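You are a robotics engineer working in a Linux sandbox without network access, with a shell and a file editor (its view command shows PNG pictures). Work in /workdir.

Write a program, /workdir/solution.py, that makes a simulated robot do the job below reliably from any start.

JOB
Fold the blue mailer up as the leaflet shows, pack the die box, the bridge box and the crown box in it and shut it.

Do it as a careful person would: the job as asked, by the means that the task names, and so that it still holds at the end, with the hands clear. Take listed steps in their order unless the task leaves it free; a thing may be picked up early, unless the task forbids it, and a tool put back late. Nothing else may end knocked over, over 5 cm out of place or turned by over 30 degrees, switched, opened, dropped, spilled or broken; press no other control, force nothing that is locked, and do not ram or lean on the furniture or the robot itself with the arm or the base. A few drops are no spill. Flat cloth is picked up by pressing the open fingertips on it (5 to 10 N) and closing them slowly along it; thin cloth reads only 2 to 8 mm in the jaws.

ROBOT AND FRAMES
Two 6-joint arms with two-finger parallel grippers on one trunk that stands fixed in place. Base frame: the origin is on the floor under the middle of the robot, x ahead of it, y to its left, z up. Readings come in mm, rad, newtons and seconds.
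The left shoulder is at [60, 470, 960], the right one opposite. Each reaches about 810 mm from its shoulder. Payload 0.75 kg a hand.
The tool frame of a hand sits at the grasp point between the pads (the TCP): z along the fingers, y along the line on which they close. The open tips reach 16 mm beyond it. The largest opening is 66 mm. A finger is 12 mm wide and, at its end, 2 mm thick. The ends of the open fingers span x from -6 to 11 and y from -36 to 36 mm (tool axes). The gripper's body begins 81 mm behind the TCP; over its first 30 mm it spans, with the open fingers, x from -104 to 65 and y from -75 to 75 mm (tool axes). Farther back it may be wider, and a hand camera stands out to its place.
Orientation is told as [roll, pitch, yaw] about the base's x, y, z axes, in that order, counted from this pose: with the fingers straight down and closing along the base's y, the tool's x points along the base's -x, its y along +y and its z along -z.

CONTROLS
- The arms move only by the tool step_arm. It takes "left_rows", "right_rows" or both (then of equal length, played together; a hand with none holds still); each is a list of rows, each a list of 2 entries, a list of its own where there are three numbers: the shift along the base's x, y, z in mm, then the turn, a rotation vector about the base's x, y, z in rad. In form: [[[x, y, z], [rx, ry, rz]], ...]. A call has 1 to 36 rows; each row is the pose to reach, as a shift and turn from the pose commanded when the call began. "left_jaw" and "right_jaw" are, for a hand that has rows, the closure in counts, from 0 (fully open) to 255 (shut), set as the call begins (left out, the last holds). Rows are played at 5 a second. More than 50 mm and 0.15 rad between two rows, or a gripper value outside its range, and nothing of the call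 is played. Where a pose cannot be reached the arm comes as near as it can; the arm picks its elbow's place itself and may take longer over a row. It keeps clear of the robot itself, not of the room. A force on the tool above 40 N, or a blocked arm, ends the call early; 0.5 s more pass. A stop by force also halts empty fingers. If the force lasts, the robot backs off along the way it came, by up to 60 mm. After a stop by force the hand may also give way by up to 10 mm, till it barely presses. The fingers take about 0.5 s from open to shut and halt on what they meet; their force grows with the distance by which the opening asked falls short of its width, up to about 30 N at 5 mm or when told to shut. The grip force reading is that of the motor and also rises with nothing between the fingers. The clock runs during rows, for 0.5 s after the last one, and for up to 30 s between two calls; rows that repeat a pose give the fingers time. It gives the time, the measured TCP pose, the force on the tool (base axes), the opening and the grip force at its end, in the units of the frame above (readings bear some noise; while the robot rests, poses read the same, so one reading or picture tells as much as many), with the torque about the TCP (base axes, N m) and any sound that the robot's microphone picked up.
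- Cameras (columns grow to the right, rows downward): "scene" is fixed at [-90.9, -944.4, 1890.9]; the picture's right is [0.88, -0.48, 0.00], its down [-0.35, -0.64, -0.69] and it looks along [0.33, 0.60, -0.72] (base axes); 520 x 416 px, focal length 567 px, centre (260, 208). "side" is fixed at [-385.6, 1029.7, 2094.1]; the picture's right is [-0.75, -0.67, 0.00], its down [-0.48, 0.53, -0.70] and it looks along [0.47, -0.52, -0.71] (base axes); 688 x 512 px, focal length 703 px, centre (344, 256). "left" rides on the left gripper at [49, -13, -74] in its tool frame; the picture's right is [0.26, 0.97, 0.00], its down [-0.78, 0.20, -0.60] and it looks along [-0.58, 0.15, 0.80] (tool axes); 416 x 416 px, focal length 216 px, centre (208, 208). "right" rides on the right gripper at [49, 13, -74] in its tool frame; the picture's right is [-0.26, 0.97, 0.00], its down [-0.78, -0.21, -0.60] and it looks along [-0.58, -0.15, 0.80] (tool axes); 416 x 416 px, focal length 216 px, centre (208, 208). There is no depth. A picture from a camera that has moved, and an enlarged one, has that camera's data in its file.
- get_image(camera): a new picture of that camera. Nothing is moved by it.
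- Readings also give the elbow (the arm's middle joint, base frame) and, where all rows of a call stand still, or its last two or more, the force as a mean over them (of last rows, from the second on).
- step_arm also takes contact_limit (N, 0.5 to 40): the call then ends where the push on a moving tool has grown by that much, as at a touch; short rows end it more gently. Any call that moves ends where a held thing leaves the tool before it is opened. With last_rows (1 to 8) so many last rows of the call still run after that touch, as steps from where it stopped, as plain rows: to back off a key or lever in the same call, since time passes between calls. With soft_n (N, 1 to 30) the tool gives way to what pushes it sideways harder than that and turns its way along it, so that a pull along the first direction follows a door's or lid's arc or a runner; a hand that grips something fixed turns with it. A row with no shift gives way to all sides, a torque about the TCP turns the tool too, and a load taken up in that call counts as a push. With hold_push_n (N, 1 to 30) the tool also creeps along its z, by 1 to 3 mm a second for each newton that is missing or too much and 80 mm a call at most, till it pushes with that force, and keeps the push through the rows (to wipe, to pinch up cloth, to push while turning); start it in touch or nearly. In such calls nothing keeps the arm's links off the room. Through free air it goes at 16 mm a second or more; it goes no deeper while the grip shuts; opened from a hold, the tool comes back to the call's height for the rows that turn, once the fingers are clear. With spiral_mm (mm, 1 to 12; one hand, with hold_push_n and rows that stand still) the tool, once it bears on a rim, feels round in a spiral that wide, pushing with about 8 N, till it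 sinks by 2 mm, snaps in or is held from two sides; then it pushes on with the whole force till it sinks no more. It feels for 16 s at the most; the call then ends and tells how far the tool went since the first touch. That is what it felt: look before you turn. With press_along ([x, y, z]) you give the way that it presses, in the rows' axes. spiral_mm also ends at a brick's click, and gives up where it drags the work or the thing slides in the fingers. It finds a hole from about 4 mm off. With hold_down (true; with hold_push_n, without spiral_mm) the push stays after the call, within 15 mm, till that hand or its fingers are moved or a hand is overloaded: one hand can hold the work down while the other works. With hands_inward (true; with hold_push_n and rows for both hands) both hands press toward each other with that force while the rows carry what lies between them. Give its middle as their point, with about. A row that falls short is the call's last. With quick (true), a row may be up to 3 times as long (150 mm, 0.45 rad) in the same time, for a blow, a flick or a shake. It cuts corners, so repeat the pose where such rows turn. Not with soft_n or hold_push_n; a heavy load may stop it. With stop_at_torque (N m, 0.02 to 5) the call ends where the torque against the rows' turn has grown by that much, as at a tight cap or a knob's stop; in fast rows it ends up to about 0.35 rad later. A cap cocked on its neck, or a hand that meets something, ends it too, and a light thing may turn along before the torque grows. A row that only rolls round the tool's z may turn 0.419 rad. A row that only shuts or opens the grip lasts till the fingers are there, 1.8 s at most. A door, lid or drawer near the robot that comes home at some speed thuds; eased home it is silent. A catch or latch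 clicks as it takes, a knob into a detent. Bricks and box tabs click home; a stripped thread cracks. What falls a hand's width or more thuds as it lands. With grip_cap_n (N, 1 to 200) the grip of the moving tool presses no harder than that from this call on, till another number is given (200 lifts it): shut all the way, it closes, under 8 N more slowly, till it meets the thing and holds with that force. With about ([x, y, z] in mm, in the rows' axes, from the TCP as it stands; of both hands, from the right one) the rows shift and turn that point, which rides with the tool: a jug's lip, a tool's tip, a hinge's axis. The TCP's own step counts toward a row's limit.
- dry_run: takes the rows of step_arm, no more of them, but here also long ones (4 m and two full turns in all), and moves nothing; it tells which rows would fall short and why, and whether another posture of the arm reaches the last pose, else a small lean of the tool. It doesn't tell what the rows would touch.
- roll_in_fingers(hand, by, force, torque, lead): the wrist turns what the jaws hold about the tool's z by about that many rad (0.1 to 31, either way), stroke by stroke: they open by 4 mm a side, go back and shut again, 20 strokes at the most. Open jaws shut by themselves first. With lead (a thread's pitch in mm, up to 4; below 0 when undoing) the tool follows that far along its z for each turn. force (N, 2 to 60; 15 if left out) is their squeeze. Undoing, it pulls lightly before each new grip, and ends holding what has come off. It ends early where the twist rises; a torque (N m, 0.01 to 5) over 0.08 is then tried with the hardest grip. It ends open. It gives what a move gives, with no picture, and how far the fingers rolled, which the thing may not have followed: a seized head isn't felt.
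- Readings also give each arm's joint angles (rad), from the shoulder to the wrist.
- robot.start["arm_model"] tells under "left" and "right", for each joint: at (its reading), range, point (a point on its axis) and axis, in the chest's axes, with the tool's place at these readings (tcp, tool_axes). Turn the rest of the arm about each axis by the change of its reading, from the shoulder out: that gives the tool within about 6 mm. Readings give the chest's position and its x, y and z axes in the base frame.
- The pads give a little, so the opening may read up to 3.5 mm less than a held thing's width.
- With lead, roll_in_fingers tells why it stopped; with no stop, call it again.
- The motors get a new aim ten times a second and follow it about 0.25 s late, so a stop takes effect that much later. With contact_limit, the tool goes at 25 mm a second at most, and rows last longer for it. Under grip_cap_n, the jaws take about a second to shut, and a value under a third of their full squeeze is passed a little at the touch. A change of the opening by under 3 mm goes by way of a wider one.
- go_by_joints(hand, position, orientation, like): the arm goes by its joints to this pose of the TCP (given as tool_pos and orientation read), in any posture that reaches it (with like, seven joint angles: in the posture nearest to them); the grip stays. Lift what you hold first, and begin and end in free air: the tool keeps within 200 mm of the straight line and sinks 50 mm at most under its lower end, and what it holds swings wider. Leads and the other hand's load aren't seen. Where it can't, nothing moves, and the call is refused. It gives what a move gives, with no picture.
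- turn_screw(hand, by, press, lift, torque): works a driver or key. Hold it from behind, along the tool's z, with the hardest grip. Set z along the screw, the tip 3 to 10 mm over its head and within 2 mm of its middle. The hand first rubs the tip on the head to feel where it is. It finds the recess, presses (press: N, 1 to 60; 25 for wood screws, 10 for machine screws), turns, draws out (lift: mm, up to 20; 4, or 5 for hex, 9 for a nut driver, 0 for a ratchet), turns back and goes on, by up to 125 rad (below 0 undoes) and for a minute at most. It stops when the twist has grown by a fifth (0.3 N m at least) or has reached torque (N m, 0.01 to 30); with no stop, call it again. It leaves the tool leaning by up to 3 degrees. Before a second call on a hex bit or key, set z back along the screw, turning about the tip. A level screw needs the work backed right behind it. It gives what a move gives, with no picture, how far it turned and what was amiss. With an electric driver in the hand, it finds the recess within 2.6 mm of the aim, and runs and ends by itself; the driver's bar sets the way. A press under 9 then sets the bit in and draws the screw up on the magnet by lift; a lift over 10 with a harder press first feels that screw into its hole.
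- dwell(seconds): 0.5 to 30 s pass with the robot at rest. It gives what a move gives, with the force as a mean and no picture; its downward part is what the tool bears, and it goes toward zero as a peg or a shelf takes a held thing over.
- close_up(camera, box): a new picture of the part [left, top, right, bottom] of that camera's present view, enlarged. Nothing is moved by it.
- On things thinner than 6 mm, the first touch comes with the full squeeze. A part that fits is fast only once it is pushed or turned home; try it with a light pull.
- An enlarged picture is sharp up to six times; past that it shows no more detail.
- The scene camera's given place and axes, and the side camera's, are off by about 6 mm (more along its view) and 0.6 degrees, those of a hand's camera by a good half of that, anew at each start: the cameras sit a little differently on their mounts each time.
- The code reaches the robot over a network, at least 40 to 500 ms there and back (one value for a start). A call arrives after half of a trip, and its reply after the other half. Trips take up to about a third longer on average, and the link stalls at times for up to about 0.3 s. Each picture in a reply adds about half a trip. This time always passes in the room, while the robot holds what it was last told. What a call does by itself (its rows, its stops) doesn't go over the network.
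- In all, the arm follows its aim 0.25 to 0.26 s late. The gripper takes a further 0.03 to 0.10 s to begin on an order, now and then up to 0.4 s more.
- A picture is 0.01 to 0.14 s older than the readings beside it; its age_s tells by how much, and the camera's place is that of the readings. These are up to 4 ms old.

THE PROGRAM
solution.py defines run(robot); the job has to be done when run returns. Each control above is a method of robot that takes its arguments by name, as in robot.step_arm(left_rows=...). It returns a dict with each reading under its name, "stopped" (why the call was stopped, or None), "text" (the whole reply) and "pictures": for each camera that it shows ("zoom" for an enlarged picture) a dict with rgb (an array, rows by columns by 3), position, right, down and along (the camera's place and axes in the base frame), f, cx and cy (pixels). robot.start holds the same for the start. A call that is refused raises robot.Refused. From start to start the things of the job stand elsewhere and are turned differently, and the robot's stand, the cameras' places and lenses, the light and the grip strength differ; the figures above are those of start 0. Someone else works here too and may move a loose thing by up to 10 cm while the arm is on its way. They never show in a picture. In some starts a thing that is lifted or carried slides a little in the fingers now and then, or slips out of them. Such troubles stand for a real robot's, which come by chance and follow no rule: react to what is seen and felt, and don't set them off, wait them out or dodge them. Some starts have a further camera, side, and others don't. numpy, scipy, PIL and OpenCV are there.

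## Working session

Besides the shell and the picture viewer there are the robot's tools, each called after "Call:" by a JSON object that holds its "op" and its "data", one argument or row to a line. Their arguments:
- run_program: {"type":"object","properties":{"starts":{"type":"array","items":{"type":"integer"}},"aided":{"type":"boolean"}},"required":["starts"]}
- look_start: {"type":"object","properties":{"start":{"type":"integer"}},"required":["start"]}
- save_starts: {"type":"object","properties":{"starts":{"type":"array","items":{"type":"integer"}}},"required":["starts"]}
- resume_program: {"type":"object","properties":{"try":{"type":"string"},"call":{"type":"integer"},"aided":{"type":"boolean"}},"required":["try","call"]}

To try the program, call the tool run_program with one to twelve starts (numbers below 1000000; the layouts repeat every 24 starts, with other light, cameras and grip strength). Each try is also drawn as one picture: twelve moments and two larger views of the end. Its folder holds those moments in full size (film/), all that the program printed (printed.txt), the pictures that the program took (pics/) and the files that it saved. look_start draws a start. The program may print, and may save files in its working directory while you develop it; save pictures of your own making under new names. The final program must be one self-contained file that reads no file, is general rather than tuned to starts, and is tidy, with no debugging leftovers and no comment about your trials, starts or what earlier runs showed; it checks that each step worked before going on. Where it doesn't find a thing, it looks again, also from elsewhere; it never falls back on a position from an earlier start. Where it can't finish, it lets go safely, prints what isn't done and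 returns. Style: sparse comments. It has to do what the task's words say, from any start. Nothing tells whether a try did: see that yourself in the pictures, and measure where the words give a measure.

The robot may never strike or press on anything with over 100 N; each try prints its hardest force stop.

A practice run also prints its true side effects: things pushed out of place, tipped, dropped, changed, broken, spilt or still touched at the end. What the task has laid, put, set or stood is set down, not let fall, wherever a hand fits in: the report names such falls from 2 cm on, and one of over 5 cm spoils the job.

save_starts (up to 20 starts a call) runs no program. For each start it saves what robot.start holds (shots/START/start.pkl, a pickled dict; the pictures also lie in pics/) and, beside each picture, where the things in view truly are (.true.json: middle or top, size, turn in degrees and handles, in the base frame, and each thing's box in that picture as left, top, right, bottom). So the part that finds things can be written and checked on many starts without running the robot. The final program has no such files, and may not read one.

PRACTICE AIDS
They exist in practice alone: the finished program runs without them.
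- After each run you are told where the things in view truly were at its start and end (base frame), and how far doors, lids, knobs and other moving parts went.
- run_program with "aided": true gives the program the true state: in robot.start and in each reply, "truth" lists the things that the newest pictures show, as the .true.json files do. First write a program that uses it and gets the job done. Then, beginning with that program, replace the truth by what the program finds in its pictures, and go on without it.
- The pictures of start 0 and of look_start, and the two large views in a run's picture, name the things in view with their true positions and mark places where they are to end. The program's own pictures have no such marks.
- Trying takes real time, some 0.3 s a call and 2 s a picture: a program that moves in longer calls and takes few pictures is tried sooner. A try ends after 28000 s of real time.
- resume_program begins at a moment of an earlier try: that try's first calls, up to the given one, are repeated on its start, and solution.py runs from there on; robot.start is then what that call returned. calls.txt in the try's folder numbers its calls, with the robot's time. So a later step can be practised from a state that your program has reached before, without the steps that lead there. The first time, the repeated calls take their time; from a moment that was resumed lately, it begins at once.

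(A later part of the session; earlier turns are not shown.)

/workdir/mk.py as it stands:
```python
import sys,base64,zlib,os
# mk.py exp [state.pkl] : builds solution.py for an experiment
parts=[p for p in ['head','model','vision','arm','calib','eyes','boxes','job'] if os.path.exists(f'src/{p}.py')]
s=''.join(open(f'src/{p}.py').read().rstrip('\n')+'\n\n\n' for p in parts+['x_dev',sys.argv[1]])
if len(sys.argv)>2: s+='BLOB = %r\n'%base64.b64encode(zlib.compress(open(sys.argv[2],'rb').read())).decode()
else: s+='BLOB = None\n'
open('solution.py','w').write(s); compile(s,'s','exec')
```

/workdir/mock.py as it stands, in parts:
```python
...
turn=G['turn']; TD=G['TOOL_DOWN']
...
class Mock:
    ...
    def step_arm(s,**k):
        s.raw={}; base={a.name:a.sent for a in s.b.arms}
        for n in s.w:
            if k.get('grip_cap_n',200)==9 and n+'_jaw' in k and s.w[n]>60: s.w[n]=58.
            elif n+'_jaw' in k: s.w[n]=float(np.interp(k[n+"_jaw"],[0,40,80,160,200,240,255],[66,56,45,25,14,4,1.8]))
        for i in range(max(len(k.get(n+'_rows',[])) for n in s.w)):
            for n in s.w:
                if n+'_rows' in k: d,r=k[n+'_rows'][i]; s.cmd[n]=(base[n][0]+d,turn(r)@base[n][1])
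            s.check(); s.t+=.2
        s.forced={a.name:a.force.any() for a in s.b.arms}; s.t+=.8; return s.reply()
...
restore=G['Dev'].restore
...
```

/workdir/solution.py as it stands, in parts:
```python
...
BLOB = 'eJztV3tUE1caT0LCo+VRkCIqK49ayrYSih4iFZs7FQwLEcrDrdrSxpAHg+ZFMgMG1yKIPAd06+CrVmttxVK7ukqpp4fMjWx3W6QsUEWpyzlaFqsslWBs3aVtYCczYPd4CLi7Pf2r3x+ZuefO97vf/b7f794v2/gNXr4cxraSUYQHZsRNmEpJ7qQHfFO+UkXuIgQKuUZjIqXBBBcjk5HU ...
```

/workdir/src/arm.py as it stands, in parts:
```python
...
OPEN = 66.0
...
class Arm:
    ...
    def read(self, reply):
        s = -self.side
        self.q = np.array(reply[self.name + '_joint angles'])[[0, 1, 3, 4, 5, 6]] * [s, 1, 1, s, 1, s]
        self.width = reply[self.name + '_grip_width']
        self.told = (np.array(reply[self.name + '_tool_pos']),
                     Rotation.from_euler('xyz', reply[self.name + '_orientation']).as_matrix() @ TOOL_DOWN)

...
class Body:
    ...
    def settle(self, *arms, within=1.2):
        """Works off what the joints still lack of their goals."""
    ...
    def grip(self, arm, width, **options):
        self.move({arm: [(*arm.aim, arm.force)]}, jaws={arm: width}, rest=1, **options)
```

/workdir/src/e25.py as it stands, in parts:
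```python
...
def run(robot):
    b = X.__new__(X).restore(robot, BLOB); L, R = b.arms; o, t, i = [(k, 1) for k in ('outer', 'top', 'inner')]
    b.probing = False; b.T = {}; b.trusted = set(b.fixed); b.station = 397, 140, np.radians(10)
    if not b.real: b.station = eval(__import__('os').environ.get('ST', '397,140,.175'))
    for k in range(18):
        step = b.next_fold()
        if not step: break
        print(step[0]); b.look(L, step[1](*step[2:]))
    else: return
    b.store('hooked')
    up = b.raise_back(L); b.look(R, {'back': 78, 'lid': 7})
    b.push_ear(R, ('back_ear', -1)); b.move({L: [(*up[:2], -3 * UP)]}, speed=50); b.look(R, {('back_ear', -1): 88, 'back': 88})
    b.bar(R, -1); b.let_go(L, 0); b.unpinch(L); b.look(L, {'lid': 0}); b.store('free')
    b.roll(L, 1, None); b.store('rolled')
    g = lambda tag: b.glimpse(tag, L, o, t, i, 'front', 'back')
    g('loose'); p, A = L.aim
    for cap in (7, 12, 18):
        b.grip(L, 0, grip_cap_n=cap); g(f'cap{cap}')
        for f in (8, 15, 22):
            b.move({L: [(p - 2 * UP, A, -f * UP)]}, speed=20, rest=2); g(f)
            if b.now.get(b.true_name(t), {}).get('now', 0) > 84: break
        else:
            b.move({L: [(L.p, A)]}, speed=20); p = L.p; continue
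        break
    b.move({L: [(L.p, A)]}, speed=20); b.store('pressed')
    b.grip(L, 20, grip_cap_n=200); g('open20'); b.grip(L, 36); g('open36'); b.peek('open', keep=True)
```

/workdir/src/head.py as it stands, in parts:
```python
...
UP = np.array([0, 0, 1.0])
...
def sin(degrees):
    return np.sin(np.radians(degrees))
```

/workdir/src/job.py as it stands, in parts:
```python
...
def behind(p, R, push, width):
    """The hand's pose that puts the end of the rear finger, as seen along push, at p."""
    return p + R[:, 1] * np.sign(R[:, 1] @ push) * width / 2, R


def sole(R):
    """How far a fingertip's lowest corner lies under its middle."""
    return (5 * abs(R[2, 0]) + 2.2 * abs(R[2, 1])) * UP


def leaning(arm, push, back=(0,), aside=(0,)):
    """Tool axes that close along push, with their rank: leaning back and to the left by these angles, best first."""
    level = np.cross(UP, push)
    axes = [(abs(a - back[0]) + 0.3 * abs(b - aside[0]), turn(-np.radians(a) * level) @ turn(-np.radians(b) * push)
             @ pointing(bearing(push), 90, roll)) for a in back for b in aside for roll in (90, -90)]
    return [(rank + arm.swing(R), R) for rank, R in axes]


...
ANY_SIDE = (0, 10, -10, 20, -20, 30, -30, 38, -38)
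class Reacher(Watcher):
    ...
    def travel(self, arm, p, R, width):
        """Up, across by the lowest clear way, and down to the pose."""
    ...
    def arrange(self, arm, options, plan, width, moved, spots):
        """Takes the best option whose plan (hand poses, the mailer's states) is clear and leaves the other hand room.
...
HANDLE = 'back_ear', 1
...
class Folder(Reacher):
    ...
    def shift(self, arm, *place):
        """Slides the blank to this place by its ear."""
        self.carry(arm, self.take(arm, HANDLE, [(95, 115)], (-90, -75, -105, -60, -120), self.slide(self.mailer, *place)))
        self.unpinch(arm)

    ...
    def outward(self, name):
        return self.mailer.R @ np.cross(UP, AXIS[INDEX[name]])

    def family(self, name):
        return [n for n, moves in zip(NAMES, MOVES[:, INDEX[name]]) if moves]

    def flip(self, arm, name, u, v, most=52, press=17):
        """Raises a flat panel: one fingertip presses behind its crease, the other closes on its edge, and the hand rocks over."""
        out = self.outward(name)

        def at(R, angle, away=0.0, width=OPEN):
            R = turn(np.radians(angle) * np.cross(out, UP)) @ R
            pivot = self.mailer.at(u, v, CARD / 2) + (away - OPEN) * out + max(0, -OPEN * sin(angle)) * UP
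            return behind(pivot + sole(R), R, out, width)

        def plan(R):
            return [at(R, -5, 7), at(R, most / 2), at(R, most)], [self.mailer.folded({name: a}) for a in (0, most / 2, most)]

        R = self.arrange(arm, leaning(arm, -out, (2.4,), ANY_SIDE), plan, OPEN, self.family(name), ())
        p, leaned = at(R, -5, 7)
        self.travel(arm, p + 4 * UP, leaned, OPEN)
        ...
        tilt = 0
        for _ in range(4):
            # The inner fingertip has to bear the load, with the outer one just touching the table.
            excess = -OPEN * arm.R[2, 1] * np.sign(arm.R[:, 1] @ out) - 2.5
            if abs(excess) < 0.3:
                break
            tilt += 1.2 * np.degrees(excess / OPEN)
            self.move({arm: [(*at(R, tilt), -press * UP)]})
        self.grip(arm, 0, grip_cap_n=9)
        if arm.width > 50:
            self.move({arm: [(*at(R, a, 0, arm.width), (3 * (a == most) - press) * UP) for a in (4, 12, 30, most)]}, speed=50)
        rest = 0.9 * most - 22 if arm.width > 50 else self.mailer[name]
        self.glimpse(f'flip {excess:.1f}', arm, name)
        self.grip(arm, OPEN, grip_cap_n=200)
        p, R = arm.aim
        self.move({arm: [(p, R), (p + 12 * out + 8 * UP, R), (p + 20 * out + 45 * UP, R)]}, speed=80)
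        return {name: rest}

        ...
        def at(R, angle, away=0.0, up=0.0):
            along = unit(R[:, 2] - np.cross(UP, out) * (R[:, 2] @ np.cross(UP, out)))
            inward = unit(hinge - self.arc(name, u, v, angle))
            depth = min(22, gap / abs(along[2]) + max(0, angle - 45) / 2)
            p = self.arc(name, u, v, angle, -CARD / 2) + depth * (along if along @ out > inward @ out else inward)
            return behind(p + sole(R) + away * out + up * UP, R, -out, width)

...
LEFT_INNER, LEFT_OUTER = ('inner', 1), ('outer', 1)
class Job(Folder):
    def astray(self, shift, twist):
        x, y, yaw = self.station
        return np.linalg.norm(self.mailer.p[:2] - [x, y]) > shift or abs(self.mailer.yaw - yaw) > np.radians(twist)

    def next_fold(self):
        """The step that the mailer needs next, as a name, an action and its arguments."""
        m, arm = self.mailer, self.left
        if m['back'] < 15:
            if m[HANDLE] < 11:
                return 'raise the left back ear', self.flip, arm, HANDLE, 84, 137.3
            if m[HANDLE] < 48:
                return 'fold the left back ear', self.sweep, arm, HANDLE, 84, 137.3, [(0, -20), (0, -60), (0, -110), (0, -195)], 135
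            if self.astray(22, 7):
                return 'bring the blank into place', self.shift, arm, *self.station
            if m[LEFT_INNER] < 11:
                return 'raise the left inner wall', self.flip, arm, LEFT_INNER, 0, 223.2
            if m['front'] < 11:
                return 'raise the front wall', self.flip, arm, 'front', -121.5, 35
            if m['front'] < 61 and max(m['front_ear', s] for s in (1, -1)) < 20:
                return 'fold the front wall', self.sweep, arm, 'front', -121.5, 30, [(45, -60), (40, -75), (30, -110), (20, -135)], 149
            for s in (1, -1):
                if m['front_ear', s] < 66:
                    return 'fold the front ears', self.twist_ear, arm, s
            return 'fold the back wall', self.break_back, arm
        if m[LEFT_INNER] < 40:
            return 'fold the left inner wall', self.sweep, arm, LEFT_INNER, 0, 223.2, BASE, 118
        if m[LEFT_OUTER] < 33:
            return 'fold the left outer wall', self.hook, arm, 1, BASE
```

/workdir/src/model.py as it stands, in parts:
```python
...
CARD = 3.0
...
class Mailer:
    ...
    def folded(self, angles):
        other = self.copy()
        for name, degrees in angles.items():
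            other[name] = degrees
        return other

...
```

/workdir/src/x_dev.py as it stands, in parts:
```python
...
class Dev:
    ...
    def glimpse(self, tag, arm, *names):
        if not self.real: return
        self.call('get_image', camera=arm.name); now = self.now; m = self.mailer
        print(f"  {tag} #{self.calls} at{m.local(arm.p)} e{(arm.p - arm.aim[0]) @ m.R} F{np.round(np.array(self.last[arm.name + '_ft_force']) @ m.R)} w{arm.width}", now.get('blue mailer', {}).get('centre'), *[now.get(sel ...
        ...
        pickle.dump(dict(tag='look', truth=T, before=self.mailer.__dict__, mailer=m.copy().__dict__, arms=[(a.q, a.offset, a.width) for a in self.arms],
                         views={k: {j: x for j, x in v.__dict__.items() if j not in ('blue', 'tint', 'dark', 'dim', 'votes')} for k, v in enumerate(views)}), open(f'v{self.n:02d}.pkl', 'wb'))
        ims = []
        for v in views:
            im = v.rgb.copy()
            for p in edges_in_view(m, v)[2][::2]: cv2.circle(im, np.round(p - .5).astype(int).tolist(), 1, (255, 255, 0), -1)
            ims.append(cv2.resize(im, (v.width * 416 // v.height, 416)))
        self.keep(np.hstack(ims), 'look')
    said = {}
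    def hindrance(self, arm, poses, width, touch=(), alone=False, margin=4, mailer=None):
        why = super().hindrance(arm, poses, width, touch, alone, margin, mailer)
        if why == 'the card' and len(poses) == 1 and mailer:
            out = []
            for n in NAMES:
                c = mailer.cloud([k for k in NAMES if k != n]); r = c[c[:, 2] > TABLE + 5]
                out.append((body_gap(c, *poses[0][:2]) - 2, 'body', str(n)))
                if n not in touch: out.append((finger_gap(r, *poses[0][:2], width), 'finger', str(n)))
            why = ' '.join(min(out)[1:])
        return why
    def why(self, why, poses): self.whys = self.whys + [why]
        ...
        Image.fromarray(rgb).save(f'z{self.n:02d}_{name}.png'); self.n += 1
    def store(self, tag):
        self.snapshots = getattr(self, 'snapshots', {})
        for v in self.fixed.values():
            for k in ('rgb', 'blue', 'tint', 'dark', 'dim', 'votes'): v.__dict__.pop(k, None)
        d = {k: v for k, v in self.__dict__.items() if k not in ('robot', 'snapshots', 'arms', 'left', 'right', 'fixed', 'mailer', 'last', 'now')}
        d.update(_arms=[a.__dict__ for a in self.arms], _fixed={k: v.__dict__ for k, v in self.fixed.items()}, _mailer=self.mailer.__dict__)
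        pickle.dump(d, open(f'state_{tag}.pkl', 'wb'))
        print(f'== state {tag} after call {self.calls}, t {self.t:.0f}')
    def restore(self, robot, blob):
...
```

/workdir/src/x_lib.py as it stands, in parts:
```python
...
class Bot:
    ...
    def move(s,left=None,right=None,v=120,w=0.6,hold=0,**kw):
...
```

```bash
cd /workdir; python - <<'E'
s=open('src/job.py').read()
s=s.replace('''    def flip(self, arm, name, u, v, most=52, press=17):''','''    def flip(self, arm, name, spots, most=52, press=17):''')
s=s.replace('''        def at(R, angle, away=0.0, width=OPEN):
            R = turn(np.radians(angle) * np.cross(out, UP)) @ R
            pivot = self.mailer.at(u, v, CARD / 2) + (away - OPEN) * out + max(0, -OPEN * sin(angle)) * UP
            return behind(pivot + sole(R), R, out, width)

        def plan(R):
            return [at(R, -5, 7), at(R, most / 2), at(R, most)], [self.mailer.folded({name: a}) for a in (0, most / 2, most)]

        R = self.arrange(arm, leaning(arm, -out, (2.4,), ANY_SIDE), plan, OPEN, self.family(name), ())
''','''        def at(option, angle, away=0.0, width=OPEN):
            R = turn(np.radians(angle) * np.cross(out, UP)) @ option[0]
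            pivot = self.mailer.at(*option[1], CARD / 2) + (away - OPEN) * out + max(0, -OPEN * sin(angle)) * UP
            return behind(pivot + sole(R), R, out, width)

        def plan(R):
            return [at(R, -5, 7), at(R, most / 2), at(R, most)], [self.mailer.folded({name: a}) for a in (0, most / 2, most)]

        options = [(rank + 2 * k, (R, spot)) for rank, R in leaning(arm, -out, (2.4,), ANY_SIDE) for k, spot in enumerate(spots)]
        R = self.arrange(arm, options, plan, OPEN, self.family(name), ())
''')
s=s.replace("self.flip, arm, HANDLE, 84, 137.3","self.flip, arm, HANDLE, [(84, 137.3)]")
s=s.replace("self.flip, arm, LEFT_INNER, 0, 223.2","self.flip, arm, LEFT_INNER, [(0, 223.2)]")
s=s.replace("self.flip, arm, 'front', -121.5, 35","self.flip, arm, 'front', [(-121.5, v) for v in (25, -25, -50)]")
s+='''
    def advance(self, step):
        name, action, *arguments = step
        print(name)
        try:
            moved = action(*arguments)
        except NoWay:
            if not self.astray(6, 3) or self.mailer['back'] > 15:
                raise
            moved = self.shift(self.left, *self.station)
        self.look(self.left, moved)
'''
open('src/job.py','w').write(s)
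s=open('src/e25.py').read()
s=s.replace("print(step[0]); b.look(L, step[1](*step[2:]))","b.advance(step)")
open('src/e25.py','w').write(s)
s=open('src/x_dev.py').read()
s=s.replace("    said = {}\n","""    said = {}
    def look(self, *a, **k):
        m = super().look(*a, **k); self.store(str(self.calls), quiet=True); return m
""")
s=s.replace("def store(self, tag):","def store(self, tag, quiet=False):").replace("        print(f'== state {tag}","        if not quiet: print(f'== state {tag}")
open('src/x_dev.py','w').write(s)
E
python mk.py e25 runs/017_start22/state_cal.pkl; ST=384,152,.24 python mock.py 2>&1 | tail -40 | grep -v "look t"| cut -c1-150
```

```text
raise the left back ear
fold the left back ear
     left z[-0.0, -0.26, -0.97]>[-0.0, -0.26, -0.97] x[-1.  0.  0.] other at[  0.  -20.    4.4] z[0.35, 0.46, -0.82] gap 40
raise the left inner wall
   MOCK call 43 hands 15 apart
raise the front wall
       Counter({'the platform': 29, 'the joints': 25})
raise the front wall
fold the front wall
       Counter({'the joints': 51, 'the platform': 39})
Traceback (most recent call last):
  File "/workdir/mock.py", line 80, in <module>
    G['run'](robot)
    ~~~~~~~~^^^^^^^
  File "solution.py", line 1568, in run
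    b.advance(step)
    ~~~~~~~~~^^^^^^
  File "solution.py", line 1422, in advance
    moved = action(*arguments)
  File "solution.py", line 1376, in sweep
    R = self.arrange(arm, leaning(arm, -out, leans, ANY_SIDE), plan, width, self.family(name), spots)
  File "solution.py", line 1490, in arrange
    try: return super().arrange(*a)
                ~~~~~~~~~~~~~~~^^^^
  File "solution.py", line 1110, in arrange
    raise NoWay(f'the hands cannot get at the {moved[0]}')
sol.NoWay: the hands cannot get at the front
```

Call:
{"op": "resume_program", "data": {
  "try": "065_start22",
  "call": 24,
  "aided": true
}}

```text
start 22: the program crashed; ended at 207 s after 64 calls; force stops 1, the hardest at 40 N; side effects: case mailer is still touched; picture: runs/066_start22/film.png
truly, at the start (base frame, mm): blue mailer middle [374.0, 163.0, 741.0], turned -80.0 degrees; die box middle [587.0, -188.0, 755.0], turned -87.0 degrees; blue mailer inside top [378.0, 164.0, 743.0], turned -80.0 degrees; bridge box middle [502.0, -183.0, 754.0], turned -94.0 degrees; crown box middle [422.0, -178.0, 754.0], turned -100.0 degrees; blue mailer front wall middle [286.0, 148.0, 741.0], turned to 0.0 degrees (shut 90.0, open 0.0); blue mailer right front ear middle [306.0, 40.0, 741.0], turned to -0.0 degrees (shut 90.0, open 0.0); blue mailer right outer wall middle [395.0, 44.0, 741.0], turned to -0.0 degrees (shut 90.0, open 0.0); blue mailer right wall top middle [401.0, 9.0, 741.0], turned to 0.0 degrees (shut 90.0, open 0.0); blue mailer back wall middle [461.0, 179.0, 741.0], turned to 0.0 degrees (shut 90.0, open 0.0); blue mailer left front ear middle [268.0, 256.0, 741.0], turned to -0.0 degrees (shut 90.0, open 0.0); blue mailer right back ear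 middle [479.0, 70.0, 741.0], turned to 0.0 degrees (shut 90.0, open 0.0); blue mailer left outer wall middle [353.0, 282.0, 741.0], turned to -0.0 degrees (shut 90.0, open 0.0); blue mailer right inner wall middle [407.0, -26.0, 741.0], turned to 0.0 degrees (shut 90.0, open 0.0); blue mailer left wall top middle [346.0, 318.0, 741.0], turned to 0.0 degrees (shut 90.0, open 0.0); blue mailer left back ear middle [441.0, 287.0, 741.0], turned to 0.0 degrees (shut 90.0, open 0.0)
truly, at the end (base frame, mm): blue mailer middle [414.0, 162.0, 742.0], turned -78.0 degrees; die box middle [587.0, -188.0, 755.0], turned -87.0 degrees; blue mailer inside top [418.0, 163.0, 743.0], turned -78.0 degrees; bridge box middle [502.0, -183.0, 754.0], turned -94.0 degrees; crown box middle [422.0, -178.0, 754.0], turned -100.0 degrees; blue mailer front wall middle [328.0, 144.0, 742.0], turned to 0.4 degrees (shut 90.0, open 0.0); blue mailer left front ear middle [306.0, 251.0, 742.0], turned to 0.7 degrees (shut 90.0, open 0.0); blue mailer left outer wall middle [389.0, 280.0, 742.0], turned to 0.7 degrees (shut 90.0, open 0.0); blue mailer right front ear middle [351.0, 36.0, 742.0], turned to 0.7 degrees (shut 90.0, open 0.0); blue mailer left wall top middle [382.0, 315.0, 742.0], turned to -0.2 degrees (shut 90.0, open 0.0); blue mailer back wall middle [502.0, 180.0, 742.0], turned to -0.2 degrees (shut 90.0, open 0.0); blue mailer right outer wall middle [439.0, 43.0, 742.0], turned to 0.4 degrees (shut 90.0, open 0.0); blue mailer left back ear middle [480.0, 275.0, 763.0], turned to 59.3 degrees (shut 90.0, open 0.0); blue mailer left inner wall middle [375.0, 348.0, 754.0], turned to 20.1 degrees (shut 90.0, open 0.0); blue mailer right wall top middle [447.0, 8.0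, 742.0], turned to -0.1 degrees (shut 90.0, open 0.0); blue mailer right back ear middle [523.0, 72.0, 742.0], turned to 0.3 degrees (shut 90.0, open 0.0)
truly, parts that move: blue mailer front wall turns from 90 (shut) to 0 (open) degrees: 0 at the start, 0 to 0.4 on the way, 0.4 at the end; blue mailer right front ear turns from 90 (shut) to 0 (open) degrees: -0 at the start, -0 to 0.7 on the way, 0.7 at the end; blue mailer right outer wall turns from 90 (shut) to 0 (open) degrees: -0 at the start, -0 to 0.4 on the way, 0.4 at the end; blue mailer right wall top turns from 90 (shut) to 0 (open) degrees: 0 at the start, -0.1 to 0 on the way, -0.1 at the end; blue mailer back wall turns from 90 (shut) to 0 (open) degrees: 0 at the start, -0.2 to 0.1 on the way, -0.2 at the end; blue mailer left front ear turns from 90 (shut) to 0 (open) degrees: -0 at the start, -0 to 0.7 on the way, 0.7 at the end; blue mailer right back ear turns from 90 (shut) to 0 (open) degrees: 0 at the start, 0 to 0.3 on the way, 0.3 at the end; blue mailer left outer wall turns from 90 (shut) to 0 (open) degrees: -0 at the start, -0.1 to 0.8 on the way, 0.7 at the end
raise the left back ear
  flip 0.1 #31 at[82.1 89.3 21.5] e[-1.9 -2.  -5.2] F[-5. 12. 25.] w55.3 [379.0, 155.0, 742.0] 55.6
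  saw z0 #37 t83 [380.  152.2] 12.5 e[ 1.  -1.8 -0.5] -0.5 0.73 lbe=24
fold the left back ear
     left z[-0.0, -0.26, -0.97]>[-0.0, -0.26, -0.97] x[-1. -0.  0.] other at[  0.  -20.    4.4] z[0.38, 0.43, -0.82] gap 41
  saw z1 #49 t113 [378.9 151. ] 12.5 e[ 0.9 -1.   0.5] -0.5 0.73 lbe=61
raise the left inner wall
  flip 0.2 #60 at[ -3.2 175.5  23. ] e[-3.2 -1.7 -3.8] F[-2. 13. 27.] w60.1 [387.0, 150.0, 742.0] 48.9
  saw z2 #66 t152 [387.6 150.1] 15.0 e[ 0.6 -0.9 -0.5] 0.0 0.72 li=18(21)
raise the front wall
  flip 0.1 #73 at[-62.  -11.7   7.4] e[ 14.6  13.3 -20.5] F[-6.  3. 11.] w15.7 [390.0, 164.0, 742.0] 0.3
  saw z3 #79 t184 [402.3 152.1] 13.6 e[ 0.3 -1.9 -0.5] -0.4 0.71
raise the front wall
  flip -0.0 #87 at[-63.2  38.5   8. ] e[ 13.3  13.5 -19.8] F[-5.  5.  8.] w16.2 [403.0, 166.0, 742.0] 0.2
   !! stopped in row 1 (left hand): the force on the tool passed its limit at 40 N (the readings are from after the stop); the commanded pose is now the measured one None []
Traceback (most recent call last):
  File "solution.py", line 1568, in run
    b.advance(step)
    ~~~~~~~~~^^^^^^
  File "solution.py", line 1422, in advance
    moved = action(*arguments)
  File "solution.py", line 1352, in flip
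    self.grip(arm, OPEN, grip_cap_n=200)
    ~~~~~~~~~^^^^^^^^^^^^^^^^^^^^^^^^^^^
  File "solution.py", line 723, in grip
    self.move({arm: [(*arm.aim, arm.force)]}, jaws={arm: width}, rest=1, **options)
    ~~~~~~~~~^^^^^^^^^^^^^^^^^^^^^^^^^^^^^^^^^^^^^^^^^^^^^^^^^^^^^^^^^^^^^^^^^^^^^^
  File "solution.py", line 681, in move
    self.play(poses, options)
    ~~~~~~~~~^^^^^^^^^^^^^^^^
  File "solution.py", line 704, in play
    raise Trouble(f"a move was cut short: {reply['stopped'] or short[0]}")
<run_path>.Trouble: a move was cut short: stopped in row 1 (left hand): the force on the tool passed its limit at 40 N (the readings are from after the stop); the commanded pose is now the measured one
```

```bash
cd /workdir; ls runs/066_start22/ runs/066_start22/*/ | head -60; tail -22 runs/066_start22/calls.txt | cut -c1-220; grep -h "flip" runs/06[0-4]*/printed.txt | cut -c1-140
```

```text
runs/066_start22/:
calls.txt
film
film.png
pics
printed.txt
solution.py
state_37.pkl
state_49.pkl
state_66.pkl
state_79.pkl
v00.pkl
v01.pkl
v02.pkl
v03.pkl
z00_look.png
z01_look.png
z02_look.png
z03_look.png

runs/066_start22/film/:
00_51s.png
01_67s.png
02_76s.png
03_90s.png
04_103s.png
05_118s.png
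06_126s.png
07_143s.png
08_162s.png
09_184s.png
10_194s.png
11_207s.png

runs/066_start22/pics/:
033_zoom.json
033_zoom.png
042_left.json
042_left.png
048_zoom.json
048_zoom.png
049_zoom.json
049_zoom.png
050_left.json
050_left.png
064_zoom.json
064_zoom.png
065_zoom.json
065_zoom.png
066_left.json
066_left.png
081_left.json
081_left.png
086_zoom.json
086_zoom.png
087_zoom.json
087_zoom.png
088_left.json
088_left.png
097_left.json
67 157.2 s step_arm
68 158.3 s step_arm
69 159.8 s step_arm
70 162.1 s step_arm
71 168.2 s step_arm
72 171.9 s step_arm
73 172.3 s get_image
74 178.6 s step_arm
75 181.1 s step_arm
76 184.1 s step_arm
77 184.4 s close_up
78 185.1 s close_up
79 185.7 s get_image
80 189.2 s step_arm
81 190.3 s step_arm
82 191.8 s step_arm
83 194.1 s step_arm
84 195.2 s step_arm
85 201.3 s step_arm
86 205.0 s step_arm
87 205.4 s get_image
88 206.9 s step_arm
```

```bash
cd /workdir; cat > src/e26.py <<'E'
class X(Dev, Job):
    def flip2(self, arm, name, spots, most=52, press=17, cap=9, drop=2.5, sides=ANY_SIDE):
        out = self.outward(name)
        def at(option, angle, away=0.0, width=OPEN):
            R = turn(np.radians(angle) * np.cross(out, UP)) @ option[0]
            pivot = self.mailer.at(*option[1], CARD / 2) + (away - OPEN) * out + max(0, -OPEN * sin(angle)) * UP
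            return behind(pivot + sole(R), R, out, width)
        def plan(R):
            return [at(R, -5, 7), at(R, most / 2), at(R, most)], [self.mailer.folded({name: a}) for a in (0, most / 2, most)]
        options = [(rank + 2 * k, (R, spot)) for rank, R in leaning(arm, -out, (2.4,), sides) for k, spot in enumerate(spots)]
        R = self.arrange(arm, options, plan, OPEN, self.family(name), ())
        print('flip', press, cap, drop, R[1], np.round(R[0][:, 2] @ self.mailer.R, 2).tolist(), np.round(R[0][:, 0] @ self.mailer.R, 2).tolist())
        g = lambda tag: self.glimpse(f'{tag} tilt {np.degrees(np.arcsin(-arm.R[2, 1] * np.sign(arm.R[:, 1] @ out))):.1f}', arm, name)
        p, leaned = at(R, -5, 7)
        self.travel(arm, p + 4 * UP, leaned, OPEN)
        self.settle(arm)
        self.move({arm: [(p - UP, leaned, -2 * UP), (p - UP - 12 * out, leaned, -1.5 * UP - out)]}, speed=30)
        g('edge')
        self.mailer.p += min(0, (arm.p - p) @ out + 7) * out
        self.move({arm: [(*at(R, 0), -3 * UP), (*at(R, 0), -press * UP)]}, speed=30)
        tilt = 0
        for _ in range(4):
            excess = -OPEN * arm.R[2, 1] * np.sign(arm.R[:, 1] @ out) - drop
            if abs(excess) < 0.3:
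                break
            tilt += 1.2 * np.degrees(excess / OPEN)
            self.move({arm: [(*at(R, tilt), -press * UP)]})
        g('down')
        self.grip(arm, 0, grip_cap_n=cap); g('shut'); w = arm.width
        for a in (6, 14, 28, most):
            if arm.width > 50:
                self.move({arm: [(*at(R, a, 0, w), (3 * (a == most) - press) * UP)]}, speed=50); g(a)
        ok = arm.width > 50
        if not ok: self.move({arm: [(arm.p + 5 * UP, arm.R)]}, speed=50)
        self.grip(arm, OPEN, grip_cap_n=200)
        p, R = arm.aim
        self.move({arm: [(p, R), (p + 12 * out + 8 * UP, R), (p + 20 * out + 45 * UP, R)]}, speed=80)
        self.look(arm, {name: 0.9 * most - 22 if ok else 0})
        return ok
def run(robot):
    b = X.__new__(X).restore(robot, BLOB); L, R = b.arms
    b.T = {}; b.look(L)
    for k in [dict(), dict(cap=5), dict(press=23), dict(press=23, cap=5)]:
        if b.flip2(L, 'front', [(-121.5, v) for v in (25, -25)], **k): break
E
python mk.py e26 runs/066_start22/state_79.pkl; python mock.py | cut -c1-150
```

```text
  look t 1
flip 17 9 2.5 (-121.5, 25) [0.04, 0.0, -1.0] [-0.0, 1.0, 0.0]
  look t 21
```

Call:
{"op": "resume_program", "data": {
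  "try": "066_start22",
  "call": 79,
  "aided": true
}}

```text
start 22: the program ran to its end; ended at 304 s after 84 calls; force stops 0; side effects: none; picture: runs/067_start22/film.png
truly, at the start (base frame, mm): blue mailer middle [374.0, 163.0, 741.0], turned -80.0 degrees; die box middle [587.0, -188.0, 755.0], turned -87.0 degrees; blue mailer inside top [378.0, 164.0, 743.0], turned -80.0 degrees; bridge box middle [502.0, -183.0, 754.0], turned -94.0 degrees; crown box middle [422.0, -178.0, 754.0], turned -100.0 degrees; blue mailer front wall middle [286.0, 148.0, 741.0], turned to 0.0 degrees (shut 90.0, open 0.0); blue mailer right front ear middle [306.0, 40.0, 741.0], turned to -0.0 degrees (shut 90.0, open 0.0); blue mailer right outer wall middle [395.0, 44.0, 741.0], turned to -0.0 degrees (shut 90.0, open 0.0); blue mailer right wall top middle [401.0, 9.0, 741.0], turned to 0.0 degrees (shut 90.0, open 0.0); blue mailer back wall middle [461.0, 179.0, 741.0], turned to 0.0 degrees (shut 90.0, open 0.0); blue mailer left front ear middle [268.0, 256.0, 741.0], turned to -0.0 degrees (shut 90.0, open 0.0); blue mailer right back ear middle [479.0, 70.0, 741.0], turned to 0.0 degrees (shut 90.0, open 0.0); blue mailer left outer wall middle [353.0, 282.0, 741.0], turned to -0.0 degrees (shut 90.0, open 0.0); blue mailer right inner wall middle [407.0, -26.0, 741.0], turned to 0.0 degrees (shut 90.0, open 0.0); blue mailer left wall top middle [346.0, 318.0, 741.0], turned to 0.0 degrees (shut 90.0, open 0.0); blue mailer left back ear middle [441.0, 287.0, 741.0], turned to 0.0 degrees (shut 90.0, open 0.0)
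truly, at the end (base frame, mm): blue mailer middle [388.0, 161.0, 742.0], turned -79.0 degrees; die box middle [587.0, -188.0, 755.0], turned -87.0 degrees; blue mailer inside top [392.0, 162.0, 743.0], turned -79.0 degrees; bridge box middle [502.0, -183.0, 754.0], turned -94.0 degrees; crown box middle [422.0, -178.0, 754.0], turned -100.0 degrees; blue mailer left back ear middle [455.0, 274.0, 763.0], turned to 59.7 degrees (shut 90.0, open 0.0); blue mailer left outer wall middle [364.0, 279.0, 742.0], turned to 0.1 degrees (shut 90.0, open 0.0); blue mailer left wall top middle [357.0, 315.0, 742.0], turned to -0.3 degrees (shut 90.0, open 0.0); blue mailer left front ear middle [281.0, 251.0, 742.0], turned to 0.6 degrees (shut 90.0, open 0.0); blue mailer front wall middle [301.0, 143.0, 742.0], turned to 0.3 degrees (shut 90.0, open 0.0); blue mailer back wall middle [476.0, 178.0, 742.0], turned to -0.1 degrees (shut 90.0, open 0.0); blue mailer left inner wall middle [351.0, 347.0, 753.0], turned to 20.2 degrees (shut 90.0, open 0.0); blue mailer right inner wall middle [426.0, -28.0, 742.0], turned to -0.0 degrees (shut 90.0, open 0.0); blue mailer right wall top middle [419.0, 7.0, 742.0], turned to -0.0 degrees (shut 90.0, open 0.0); dispatch board middle [507.0, -183.0, 742.0], turned -93.0 degrees; blue mailer right front ear middle [324.0, 36.0, 742.0], turned to 0.7 degrees (shut 90.0, open 0.0)
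truly, parts that move: blue mailer front wall turns from 90 (shut) to 0 (open) degrees: 0 at the start, 0 to 5.6 on the way, 0.3 at the end; blue mailer right front ear turns from 90 (shut) to 0 (open) degrees: -0 at the start, -0 to 0.8 on the way, 0.7 at the end; blue mailer right outer wall turns from 90 (shut) to 0 (open) degrees: -0 at the start, -0 to 0.9 on the way, 0 at the end; blue mailer right wall top turns from 90 (shut) to 0 (open) degrees: 0 at the start, 0 to 0 on the way, -0 at the end; blue mailer back wall turns from 90 (shut) to 0 (open) degrees: 0 at the start, -0.2 to 0 on the way, -0.1 at the end; blue mailer left front ear turns from 90 (shut) to 0 (open) degrees: -0 at the start, -0 to 0.6 on the way, 0.6 at the end; blue mailer right back ear turns from 90 (shut) to 0 (open) degrees: 0 at the start, 0 to 0.1 on the way, 0.1 at the end; blue mailer left outer wall turns from 90 (shut) to 0 (open) degrees: -0 at the start, -0.2 to 0.6 on the way, 0.1 at the end
#91 at[-86.5  25.4  -0.8] e[ 2.   0.4 -1. ] F[-2.  5. 15.] w66.1 [405.0, 156.0, 742.0] 0.1
  shut tilt 2.2 #93 at[-86.1  26.1  -0.8] e[ 2.3  1.1 -1. ] F[-1.  1. 19.] w65.0 [405.0, 156.0, 742.0] 0.2
  6 tilt -2.9 #95 at[-85.7  25.3   3. ] e[ 2.2  0.3 -0.7] F[-4.  5. 16.] w64.9 [405.0, 156.0, 742.0] 5.6
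  14 tilt -9.7 #97 at[-80.   26.6   4.6] e[ 7.3  1.6 -3.9] F[ 1. -2. 11.] w48.8 [402.0, 155.0, 742.0] 0.1
  saw z5 #104 t209 [397.  153.7] 13.4 e[ 1.  -1.3 -0.5] -0.6 0.70
flip 17 5 2.5 (-121.5, 25) [0.04, 0.0, -1.0] [-0.0, 1.0, 0.0]
  edge tilt 7.1 #107 at[-83.2  25.7   2.6] e[0.1 0.7 0.3] F[-4.  6.  4.] w66.2 [404.0, 157.0, 742.0] 0.0
  down tilt 2.2 #109 at[-87.3  26.4  -0.3] e[ 1.2  1.4 -0.5] F[-3.  4. 20.] w66.2 [404.0, 157.0, 741.0] 0.0
  shut tilt 2.1 #111 at[-87.2  26.4  -0.7] e[ 1.2  1.4 -0.9] F[-3.  3. 19.] w64.7 [404.0, 157.0, 742.0] 0.0
  6 tilt -3.2 #113 at[-87.   26.5   2.7] e[ 0.8  1.5 -1. ] F[-4.  6. 18.] w64.5 [404.0, 157.0, 742.0] 5.6
  14 tilt -10.0 #115 at[-79.6  27.2   4.8] e[ 7.6  2.2 -3.6] F[-4.  3. 15.] w47.6 [402.0, 157.0, 742.0] 0.1
  saw z6 #122 t238 [396.  155.3] 12.7 e[ 1.  -0.7 -0.5] -0.3 0.71 li=17(20)
flip 23 9 2.5 (-121.5, 25) [0.04, 0.0, -1.0] [-0.0, 1.0, 0.0]
  edge tilt 7.3 #127 at[-85.2  24.4   2.5] e[-2.  -0.6  0.3] F[-6.  6.  4.] w66.2 [400.0, 157.0, 742.0] -0.0
  down tilt 2.1 #129 at[-86.9  25.8  -0.4] e[ 1.6  0.8 -0.7] F[-3.  6. 24.] w65.6 [401.0, 158.0, 741.0] 0.0
  shut tilt 2.0 #131 at[-87.3  26.1  -0.5] e[ 1.2  1.1 -0.7] F[-0.  1. 23.] w64.6 [401.0, 158.0, 742.0] 0.1
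  6 tilt -3.2 #133 at[-87.   26.2   2.1] e[ 0.7  1.2 -1.5] F[-6.  6. 24.] w64.5 [401.0, 158.0, 741.0] 5.4
  14 tilt -9.5 #135 at[-77.4  27.1   4.2] e[ 9.7  2.1 -4.3] F[-2.  2. 17.] w42.9 [399.0, 158.0, 742.0] 0.2
  saw z7 #142 t269 [392.  156.8] 11.9 e[ 1.  -1.2 -0.5] -0.1 0.71 li=17(20)
flip 23 5 2.5 (-121.5, -25) [0.04, 0.0, -1.0] [-0.0, 1.0, 0.0]
  edge tilt 7.1 #148 at[-87.7 -26.7   2.2] e[-4.5 -1.7 -0.1] F[-8.  8.  8.] w65.9 [395.0, 159.0, 742.0] 0.0
  down tilt 2.0 #150 at[-86.4 -23.7  -1.2] e[ 2.   1.3 -1.4] F[-1. -0. 23.] w65.9 [396.0, 160.0, 742.0] 0.0
  shut tilt 2.0 #152 at[-85.3 -24.2  -0.3] e[ 3.2  0.8 -0.6] F[-1.  4. 23.] w64.7 [396.0, 160.0, 742.0] 0.1
  6 tilt -2.9 #154 at[-86.  -23.2   1.6] e[ 1.8  1.8 -2.1] F[-5.  5. 23.] w64.6 [396.0, 159.0, 742.0] 5.0
  14 tilt -9.2 #156 at[-77.8 -22.5   4.4] e[ 9.4  2.5 -4. ] F[-4.  2. 19.] w47.2 [395.0, 159.0, 742.0] 0.4
  saw z8 #163 t302 [388.9 159.1] 11.0 e[ 0.9 -1.9 -0.5] -0.0 0.69 li=17(20)
```

```bash
cd /workdir; python - <<'E'
s=open('src/e26.py').read()
s=s.replace("for a in (6, 14, 28, most):","for a in (7, 10, 13, 17, 28, most):")
s=s.replace("(3 * (a == most) - press) * UP","-np.interp(a, (20, most), (press, 14)) * UP")
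s=s.replace("""out))):.1f}', arm, name)""","""out))):.1f} g{self.last["left_grasp_force"]}', arm, name)""")
s=s.replace("        g('edge')\n","").replace("        g('down')\n","")
s=s.replace("[dict(), dict(cap=5), dict(press=23), dict(press=23, cap=5)]","[dict(press=23, cap=14), dict(press=26, cap=19), dict(press=23, cap=14, sides=(20, -20))]")
open('src/e26.py','w').write(s)
E
python mk.py e26 runs/066_start22/state_79.pkl; python mock.py | cut -c1-150
```

```text
  look t 1
flip 23 14 2.5 (-121.5, 25) [0.04, 0.0, -1.0] [-0.0, 1.0, 0.0]
  look t 16
flip 26 19 2.5 (-121.5, 25) [0.04, 0.0, -1.0] [-0.0, 1.0, 0.0]
  look t 32
flip 23 14 2.5 (-121.5, -25) [0.04, -0.34, -0.94] [0.01, 0.94, -0.34]
  look t 47
```

Call:
{"op": "resume_program", "data": {
  "try": "066_start22",
  "call": 79,
  "aided": true
}}

```text
start 22: the program ran to its end; ended at 216 s after 29 calls; force stops 0; side effects: none; picture: runs/068_start22/film.png
truly, at the start (base frame, mm): blue mailer middle [374.0, 163.0, 741.0], turned -80.0 degrees; die box middle [587.0, -188.0, 755.0], turned -87.0 degrees; blue mailer inside top [378.0, 164.0, 743.0], turned -80.0 degrees; bridge box middle [502.0, -183.0, 754.0], turned -94.0 degrees; crown box middle [422.0, -178.0, 754.0], turned -100.0 degrees; blue mailer front wall middle [286.0, 148.0, 741.0], turned to 0.0 degrees (shut 90.0, open 0.0); blue mailer right front ear middle [306.0, 40.0, 741.0], turned to -0.0 degrees (shut 90.0, open 0.0); blue mailer right outer wall middle [395.0, 44.0, 741.0], turned to -0.0 degrees (shut 90.0, open 0.0); blue mailer right wall top middle [401.0, 9.0, 741.0], turned to 0.0 degrees (shut 90.0, open 0.0); blue mailer back wall middle [461.0, 179.0, 741.0], turned to 0.0 degrees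 (shut 90.0, open 0.0); blue mailer left front ear middle [268.0, 256.0, 741.0], turned to -0.0 degrees (shut 90.0, open 0.0); blue mailer right back ear middle [479.0, 70.0, 741.0], turned to 0.0 degrees (shut 90.0, open 0.0); blue mailer left outer wall middle [353.0, 282.0, 741.0], turned to -0.0 degrees (shut 90.0, open 0.0); blue mailer right inner wall middle [407.0, -26.0, 741.0], turned to 0.0 degrees (shut 90.0, open 0.0); blue mailer left wall top middle [346.0, 318.0, 741.0], turned to 0.0 degrees (shut 90.0, open 0.0); blue mailer left back ear middle [441.0, 287.0, 741.0], turned to 0.0 degrees (shut 90.0, open 0.0)
truly, at the end (base frame, mm): blue mailer middle [402.0, 154.0, 742.0], turned -78.0 degrees; die box middle [587.0, -188.0, 755.0], turned -87.0 degrees; blue mailer inside top [406.0, 155.0, 743.0], turned -78.0 degrees; bridge box middle [502.0, -183.0, 754.0], turned -94.0 degrees; crown box middle [422.0, -178.0, 754.0], turned -100.0 degrees; blue mailer left back ear middle [468.0, 268.0, 763.0], turned to 59.9 degrees (shut 90.0, open 0.0); blue mailer left outer wall middle [377.0, 273.0, 742.0], turned to 0.0 degrees (shut 90.0, open 0.0); blue mailer left front ear middle [296.0, 244.0, 752.0], turned to 0.6 degrees (shut 90.0, open 0.0); blue mailer front wall middle [317.0, 136.0, 752.0], turned to 19.3 degrees (shut 90.0, open 0.0); blue mailer left wall top middle [370.0, 308.0, 742.0], turned to -0.3 degrees (shut 90.0, open 0.0); blue mailer back wall middle [489.0, 172.0, 742.0], turned to -0.1 degrees (shut 90.0, open 0.0); blue mailer left inner wall middle [363.0, 340.0, 752.0], turned to 20.2 degrees (shut 90.0, open 0.0); blue mailer right inner wall middle [441.0, -34.0, 742.0], turned to -0.1 degrees (shut 90.0, open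 0.0); blue mailer right front ear middle [341.0, 29.0, 752.0], turned to 0.8 degrees (shut 90.0, open 0.0); blue mailer right wall top middle [434.0, 1.0, 742.0], turned to -0.1 degrees (shut 90.0, open 0.0); dispatch board middle [507.0, -183.0, 742.0], turned -93.0 degrees
truly, parts that move: blue mailer front wall turns from 90 (shut) to 0 (open) degrees: 0 at the start, 0 to 46.4 on the way, 19.3 at the end; blue mailer right front ear turns from 90 (shut) to 0 (open) degrees: -0 at the start, -0 to 0.8 on the way, 0.8 at the end; blue mailer right outer wall turns from 90 (shut) to 0 (open) degrees: -0 at the start, -0 to 0.6 on the way, 0.2 at the end; blue mailer right wall top turns from 90 (shut) to 0 (open) degrees: 0 at the start, -0.1 to 0 on the way, -0.1 at the end; blue mailer back wall turns from 90 (shut) to 0 (open) degrees: 0 at the start, -0.1 to 0 on the way, -0.1 at the end; blue mailer left front ear turns from 90 (shut) to 0 (open) degrees: -0 at the start, -0 to 0.6 on the way, 0.6 at the end; blue mailer right back ear turns from 90 (shut) to 0 (open) degrees: 0 at the start, 0 to 0 on the way, 0 at the end; blue mailer left outer wall turns from 90 (shut) to 0 (open) degrees: -0 at the start, -0 to 0.1 on the way, 0 at the end
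  saw z4 #83 t177 [401.1 153. ] 13.9 e[ 1.1 -2.  -0.5] -0.1 0.70
flip 23 14 2.5 (-121.5, 25) [0.04, 0.0, -1.0] [-0.0, 1.0, 0.0]
  shut tilt 2.1 g12.0 #90 at[-88.1  24.3  -0.4] e[ 0.4 -0.7 -0.6] F[-1.  2. 24.] w64.4 [402.0, 155.0, 742.0] 0.3
  7 tilt -3.9 g12.5 #92 at[-88.1  24.8   2.8] e[-0.5 -0.2 -1.5] F[-7.  6. 24.] w63.9 [402.0, 155.0, 742.0] 6.2
  10 tilt -6.3 g11.8 #94 at[-87.4  25.    4.1] e[-0. -0. -2.] F[-8.  4. 23.] w63.6 [402.0, 155.0, 742.0] 8.4
  13 tilt -9.0 g12.7 #96 at[-87.7  25.    5.1] e[-0.6 -0.  -2.7] F[-8.  6. 25.] w63.3 [402.0, 155.0, 741.0] 11.1
  17 tilt -12.0 g12.6 #98 at[-85.8  26.    6.9] e[ 0.9  1.  -3.3] F[-9.  4. 24.] w63.1 [404.0, 155.0, 741.0] 13.9
  28 tilt -21.4 g11.5 #100 at[-82.   26.4  12.2] e[ 2.5  1.4 -4.2] F[-12.   4.  28.] w62.9 [405.0, 154.0, 741.0] 23.4
  52 tilt -44.1 g11.4 #102 at[-74.4  26.   23.4] e[ 2.   1.  -4.3] F[-10.   3.  26.] w62.1 [406.0, 154.0, 741.0] 46.4
  saw z5 #108 t214 [402.6 152.9] 11.5 e[ 0.6 -1.1 -0.5] -0.5 0.72 fr=19
```

```bash
cd /workdir; python - <<'E'
s=open('src/job.py').read()
s=s.replace("def flip(self, arm, name, spots, most=52, press=17):","def flip(self, arm, name, spots, most=54, press=23):")
s=s.replace("grip_cap_n=9)","grip_cap_n=14)")
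s=s.replace("""            self.move({arm: [(*at(R, a, 0, arm.width), (3 * (a == most) - press) * UP) for a in (4, 12, 30, most)]}, speed=50)
        rest = 0.9 * most - 22 if arm.width > 50 else self.mailer[name]
""","""            self.move({arm: [(*at(R, a, 0, arm.width), -force * UP) for a, force in ((5, press), (20, press), (most, 13))]}, speed=50)
        rest = 0.9 * most - 26 if arm.width > 50 else self.mailer[name]
        if arm.width <= 50:
            self.move({arm: [(arm.p + 5 * UP, arm.R)]}, speed=50)
""")
open('src/job.py','w').write(s)
s=open('mock.py').read()
s=s.replace("k.get('grip_cap_n',200)==9","k.get('grip_cap_n',200)==14")
open('mock.py','w').write(s)
E
python mk.py e25 runs/068_start22/state_108.pkl; python mock.py | grep -v "look t" | cut -c1-150
```

```text
fold the front wall
     left z[0.14, 0.62, -0.78]>[0.14, 0.62, -0.78] x[ 0.1 -0.8 -0.6] other at[  30.  -110.     8.8] z[0.11, 0.7, -0.71] gap 36
fold the front ears
     left z[0.03, -0.0, -1.0]>[0.03, 0.0, -1.0] x[ 0. -1.  0.] other at[  10.  -195.     3.6] z[0.34, 0.25, -0.91] gap 68
fold the front ears
     left z[0.04, -0.26, -0.97]>[0.13, 0.24, -0.96] x[-0.   1.  -0.3] other at[  10.  -195.     8.2] z[0.15, 0.62, -0.77] gap 36
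fold the back wall
       Counter({'the joints': 10})
       Counter({'the joints': 9, "finger ('front_ear', 1)": 1})
       Counter({'the joints': 10})
       Counter({'the joints': 10})
break 80 75
fold the left inner wall
     left z[-0.0, -0.42, -0.91]>[-0.0, -0.42, -0.91] x[-1.  0.  0.] other at[   0.  -135.     3.6] z[0.32, 0.28, -0.91] gap 37
fold the left outer wall
       Counter({'the joints': 18})
       Counter({'the joints': 17, 'body front': 1})
     left z[0.0, -0.58, -0.81]>[-0.0, 0.33, -0.94] x[-1.  0.  0.] other at[   0.  -195.     3.6] z[0.34, 0.25, -0.91] gap 63
hook 130 87.1
     left z[-0.43, -0.87, -0.25]>[0.04, -0.87, -0.5] x[-0.7  0.5 -0.4] other at[   0.  -195.     3.6] z[0.34, 0.25, -0.91] gap 129
     right z[0.37, 0.8, -0.47]>[0.37, 0.8, -0.47] x[-0.2 -0.4 -0.9] other at[ 75.1  72.  121.9] z[-0.04, -0.87, -0.5] gap 106
     right z[-0.0, 0.93, -0.37]>[-0.0, 0.93, -0.37] x[-0.  -0.4 -0.9] other at[ 53.7  72.  123.2] z[0.04, -0.87, -0.5] gap 106
     left z[0.21, -0.24, -0.95]>[0.21, -0.03, -0.98] x[1.  0.1 0.2] other at[ -3.  -66.   53.4] z[-0.0, 0.93, -0.37] gap 99
  peek open t 287
```

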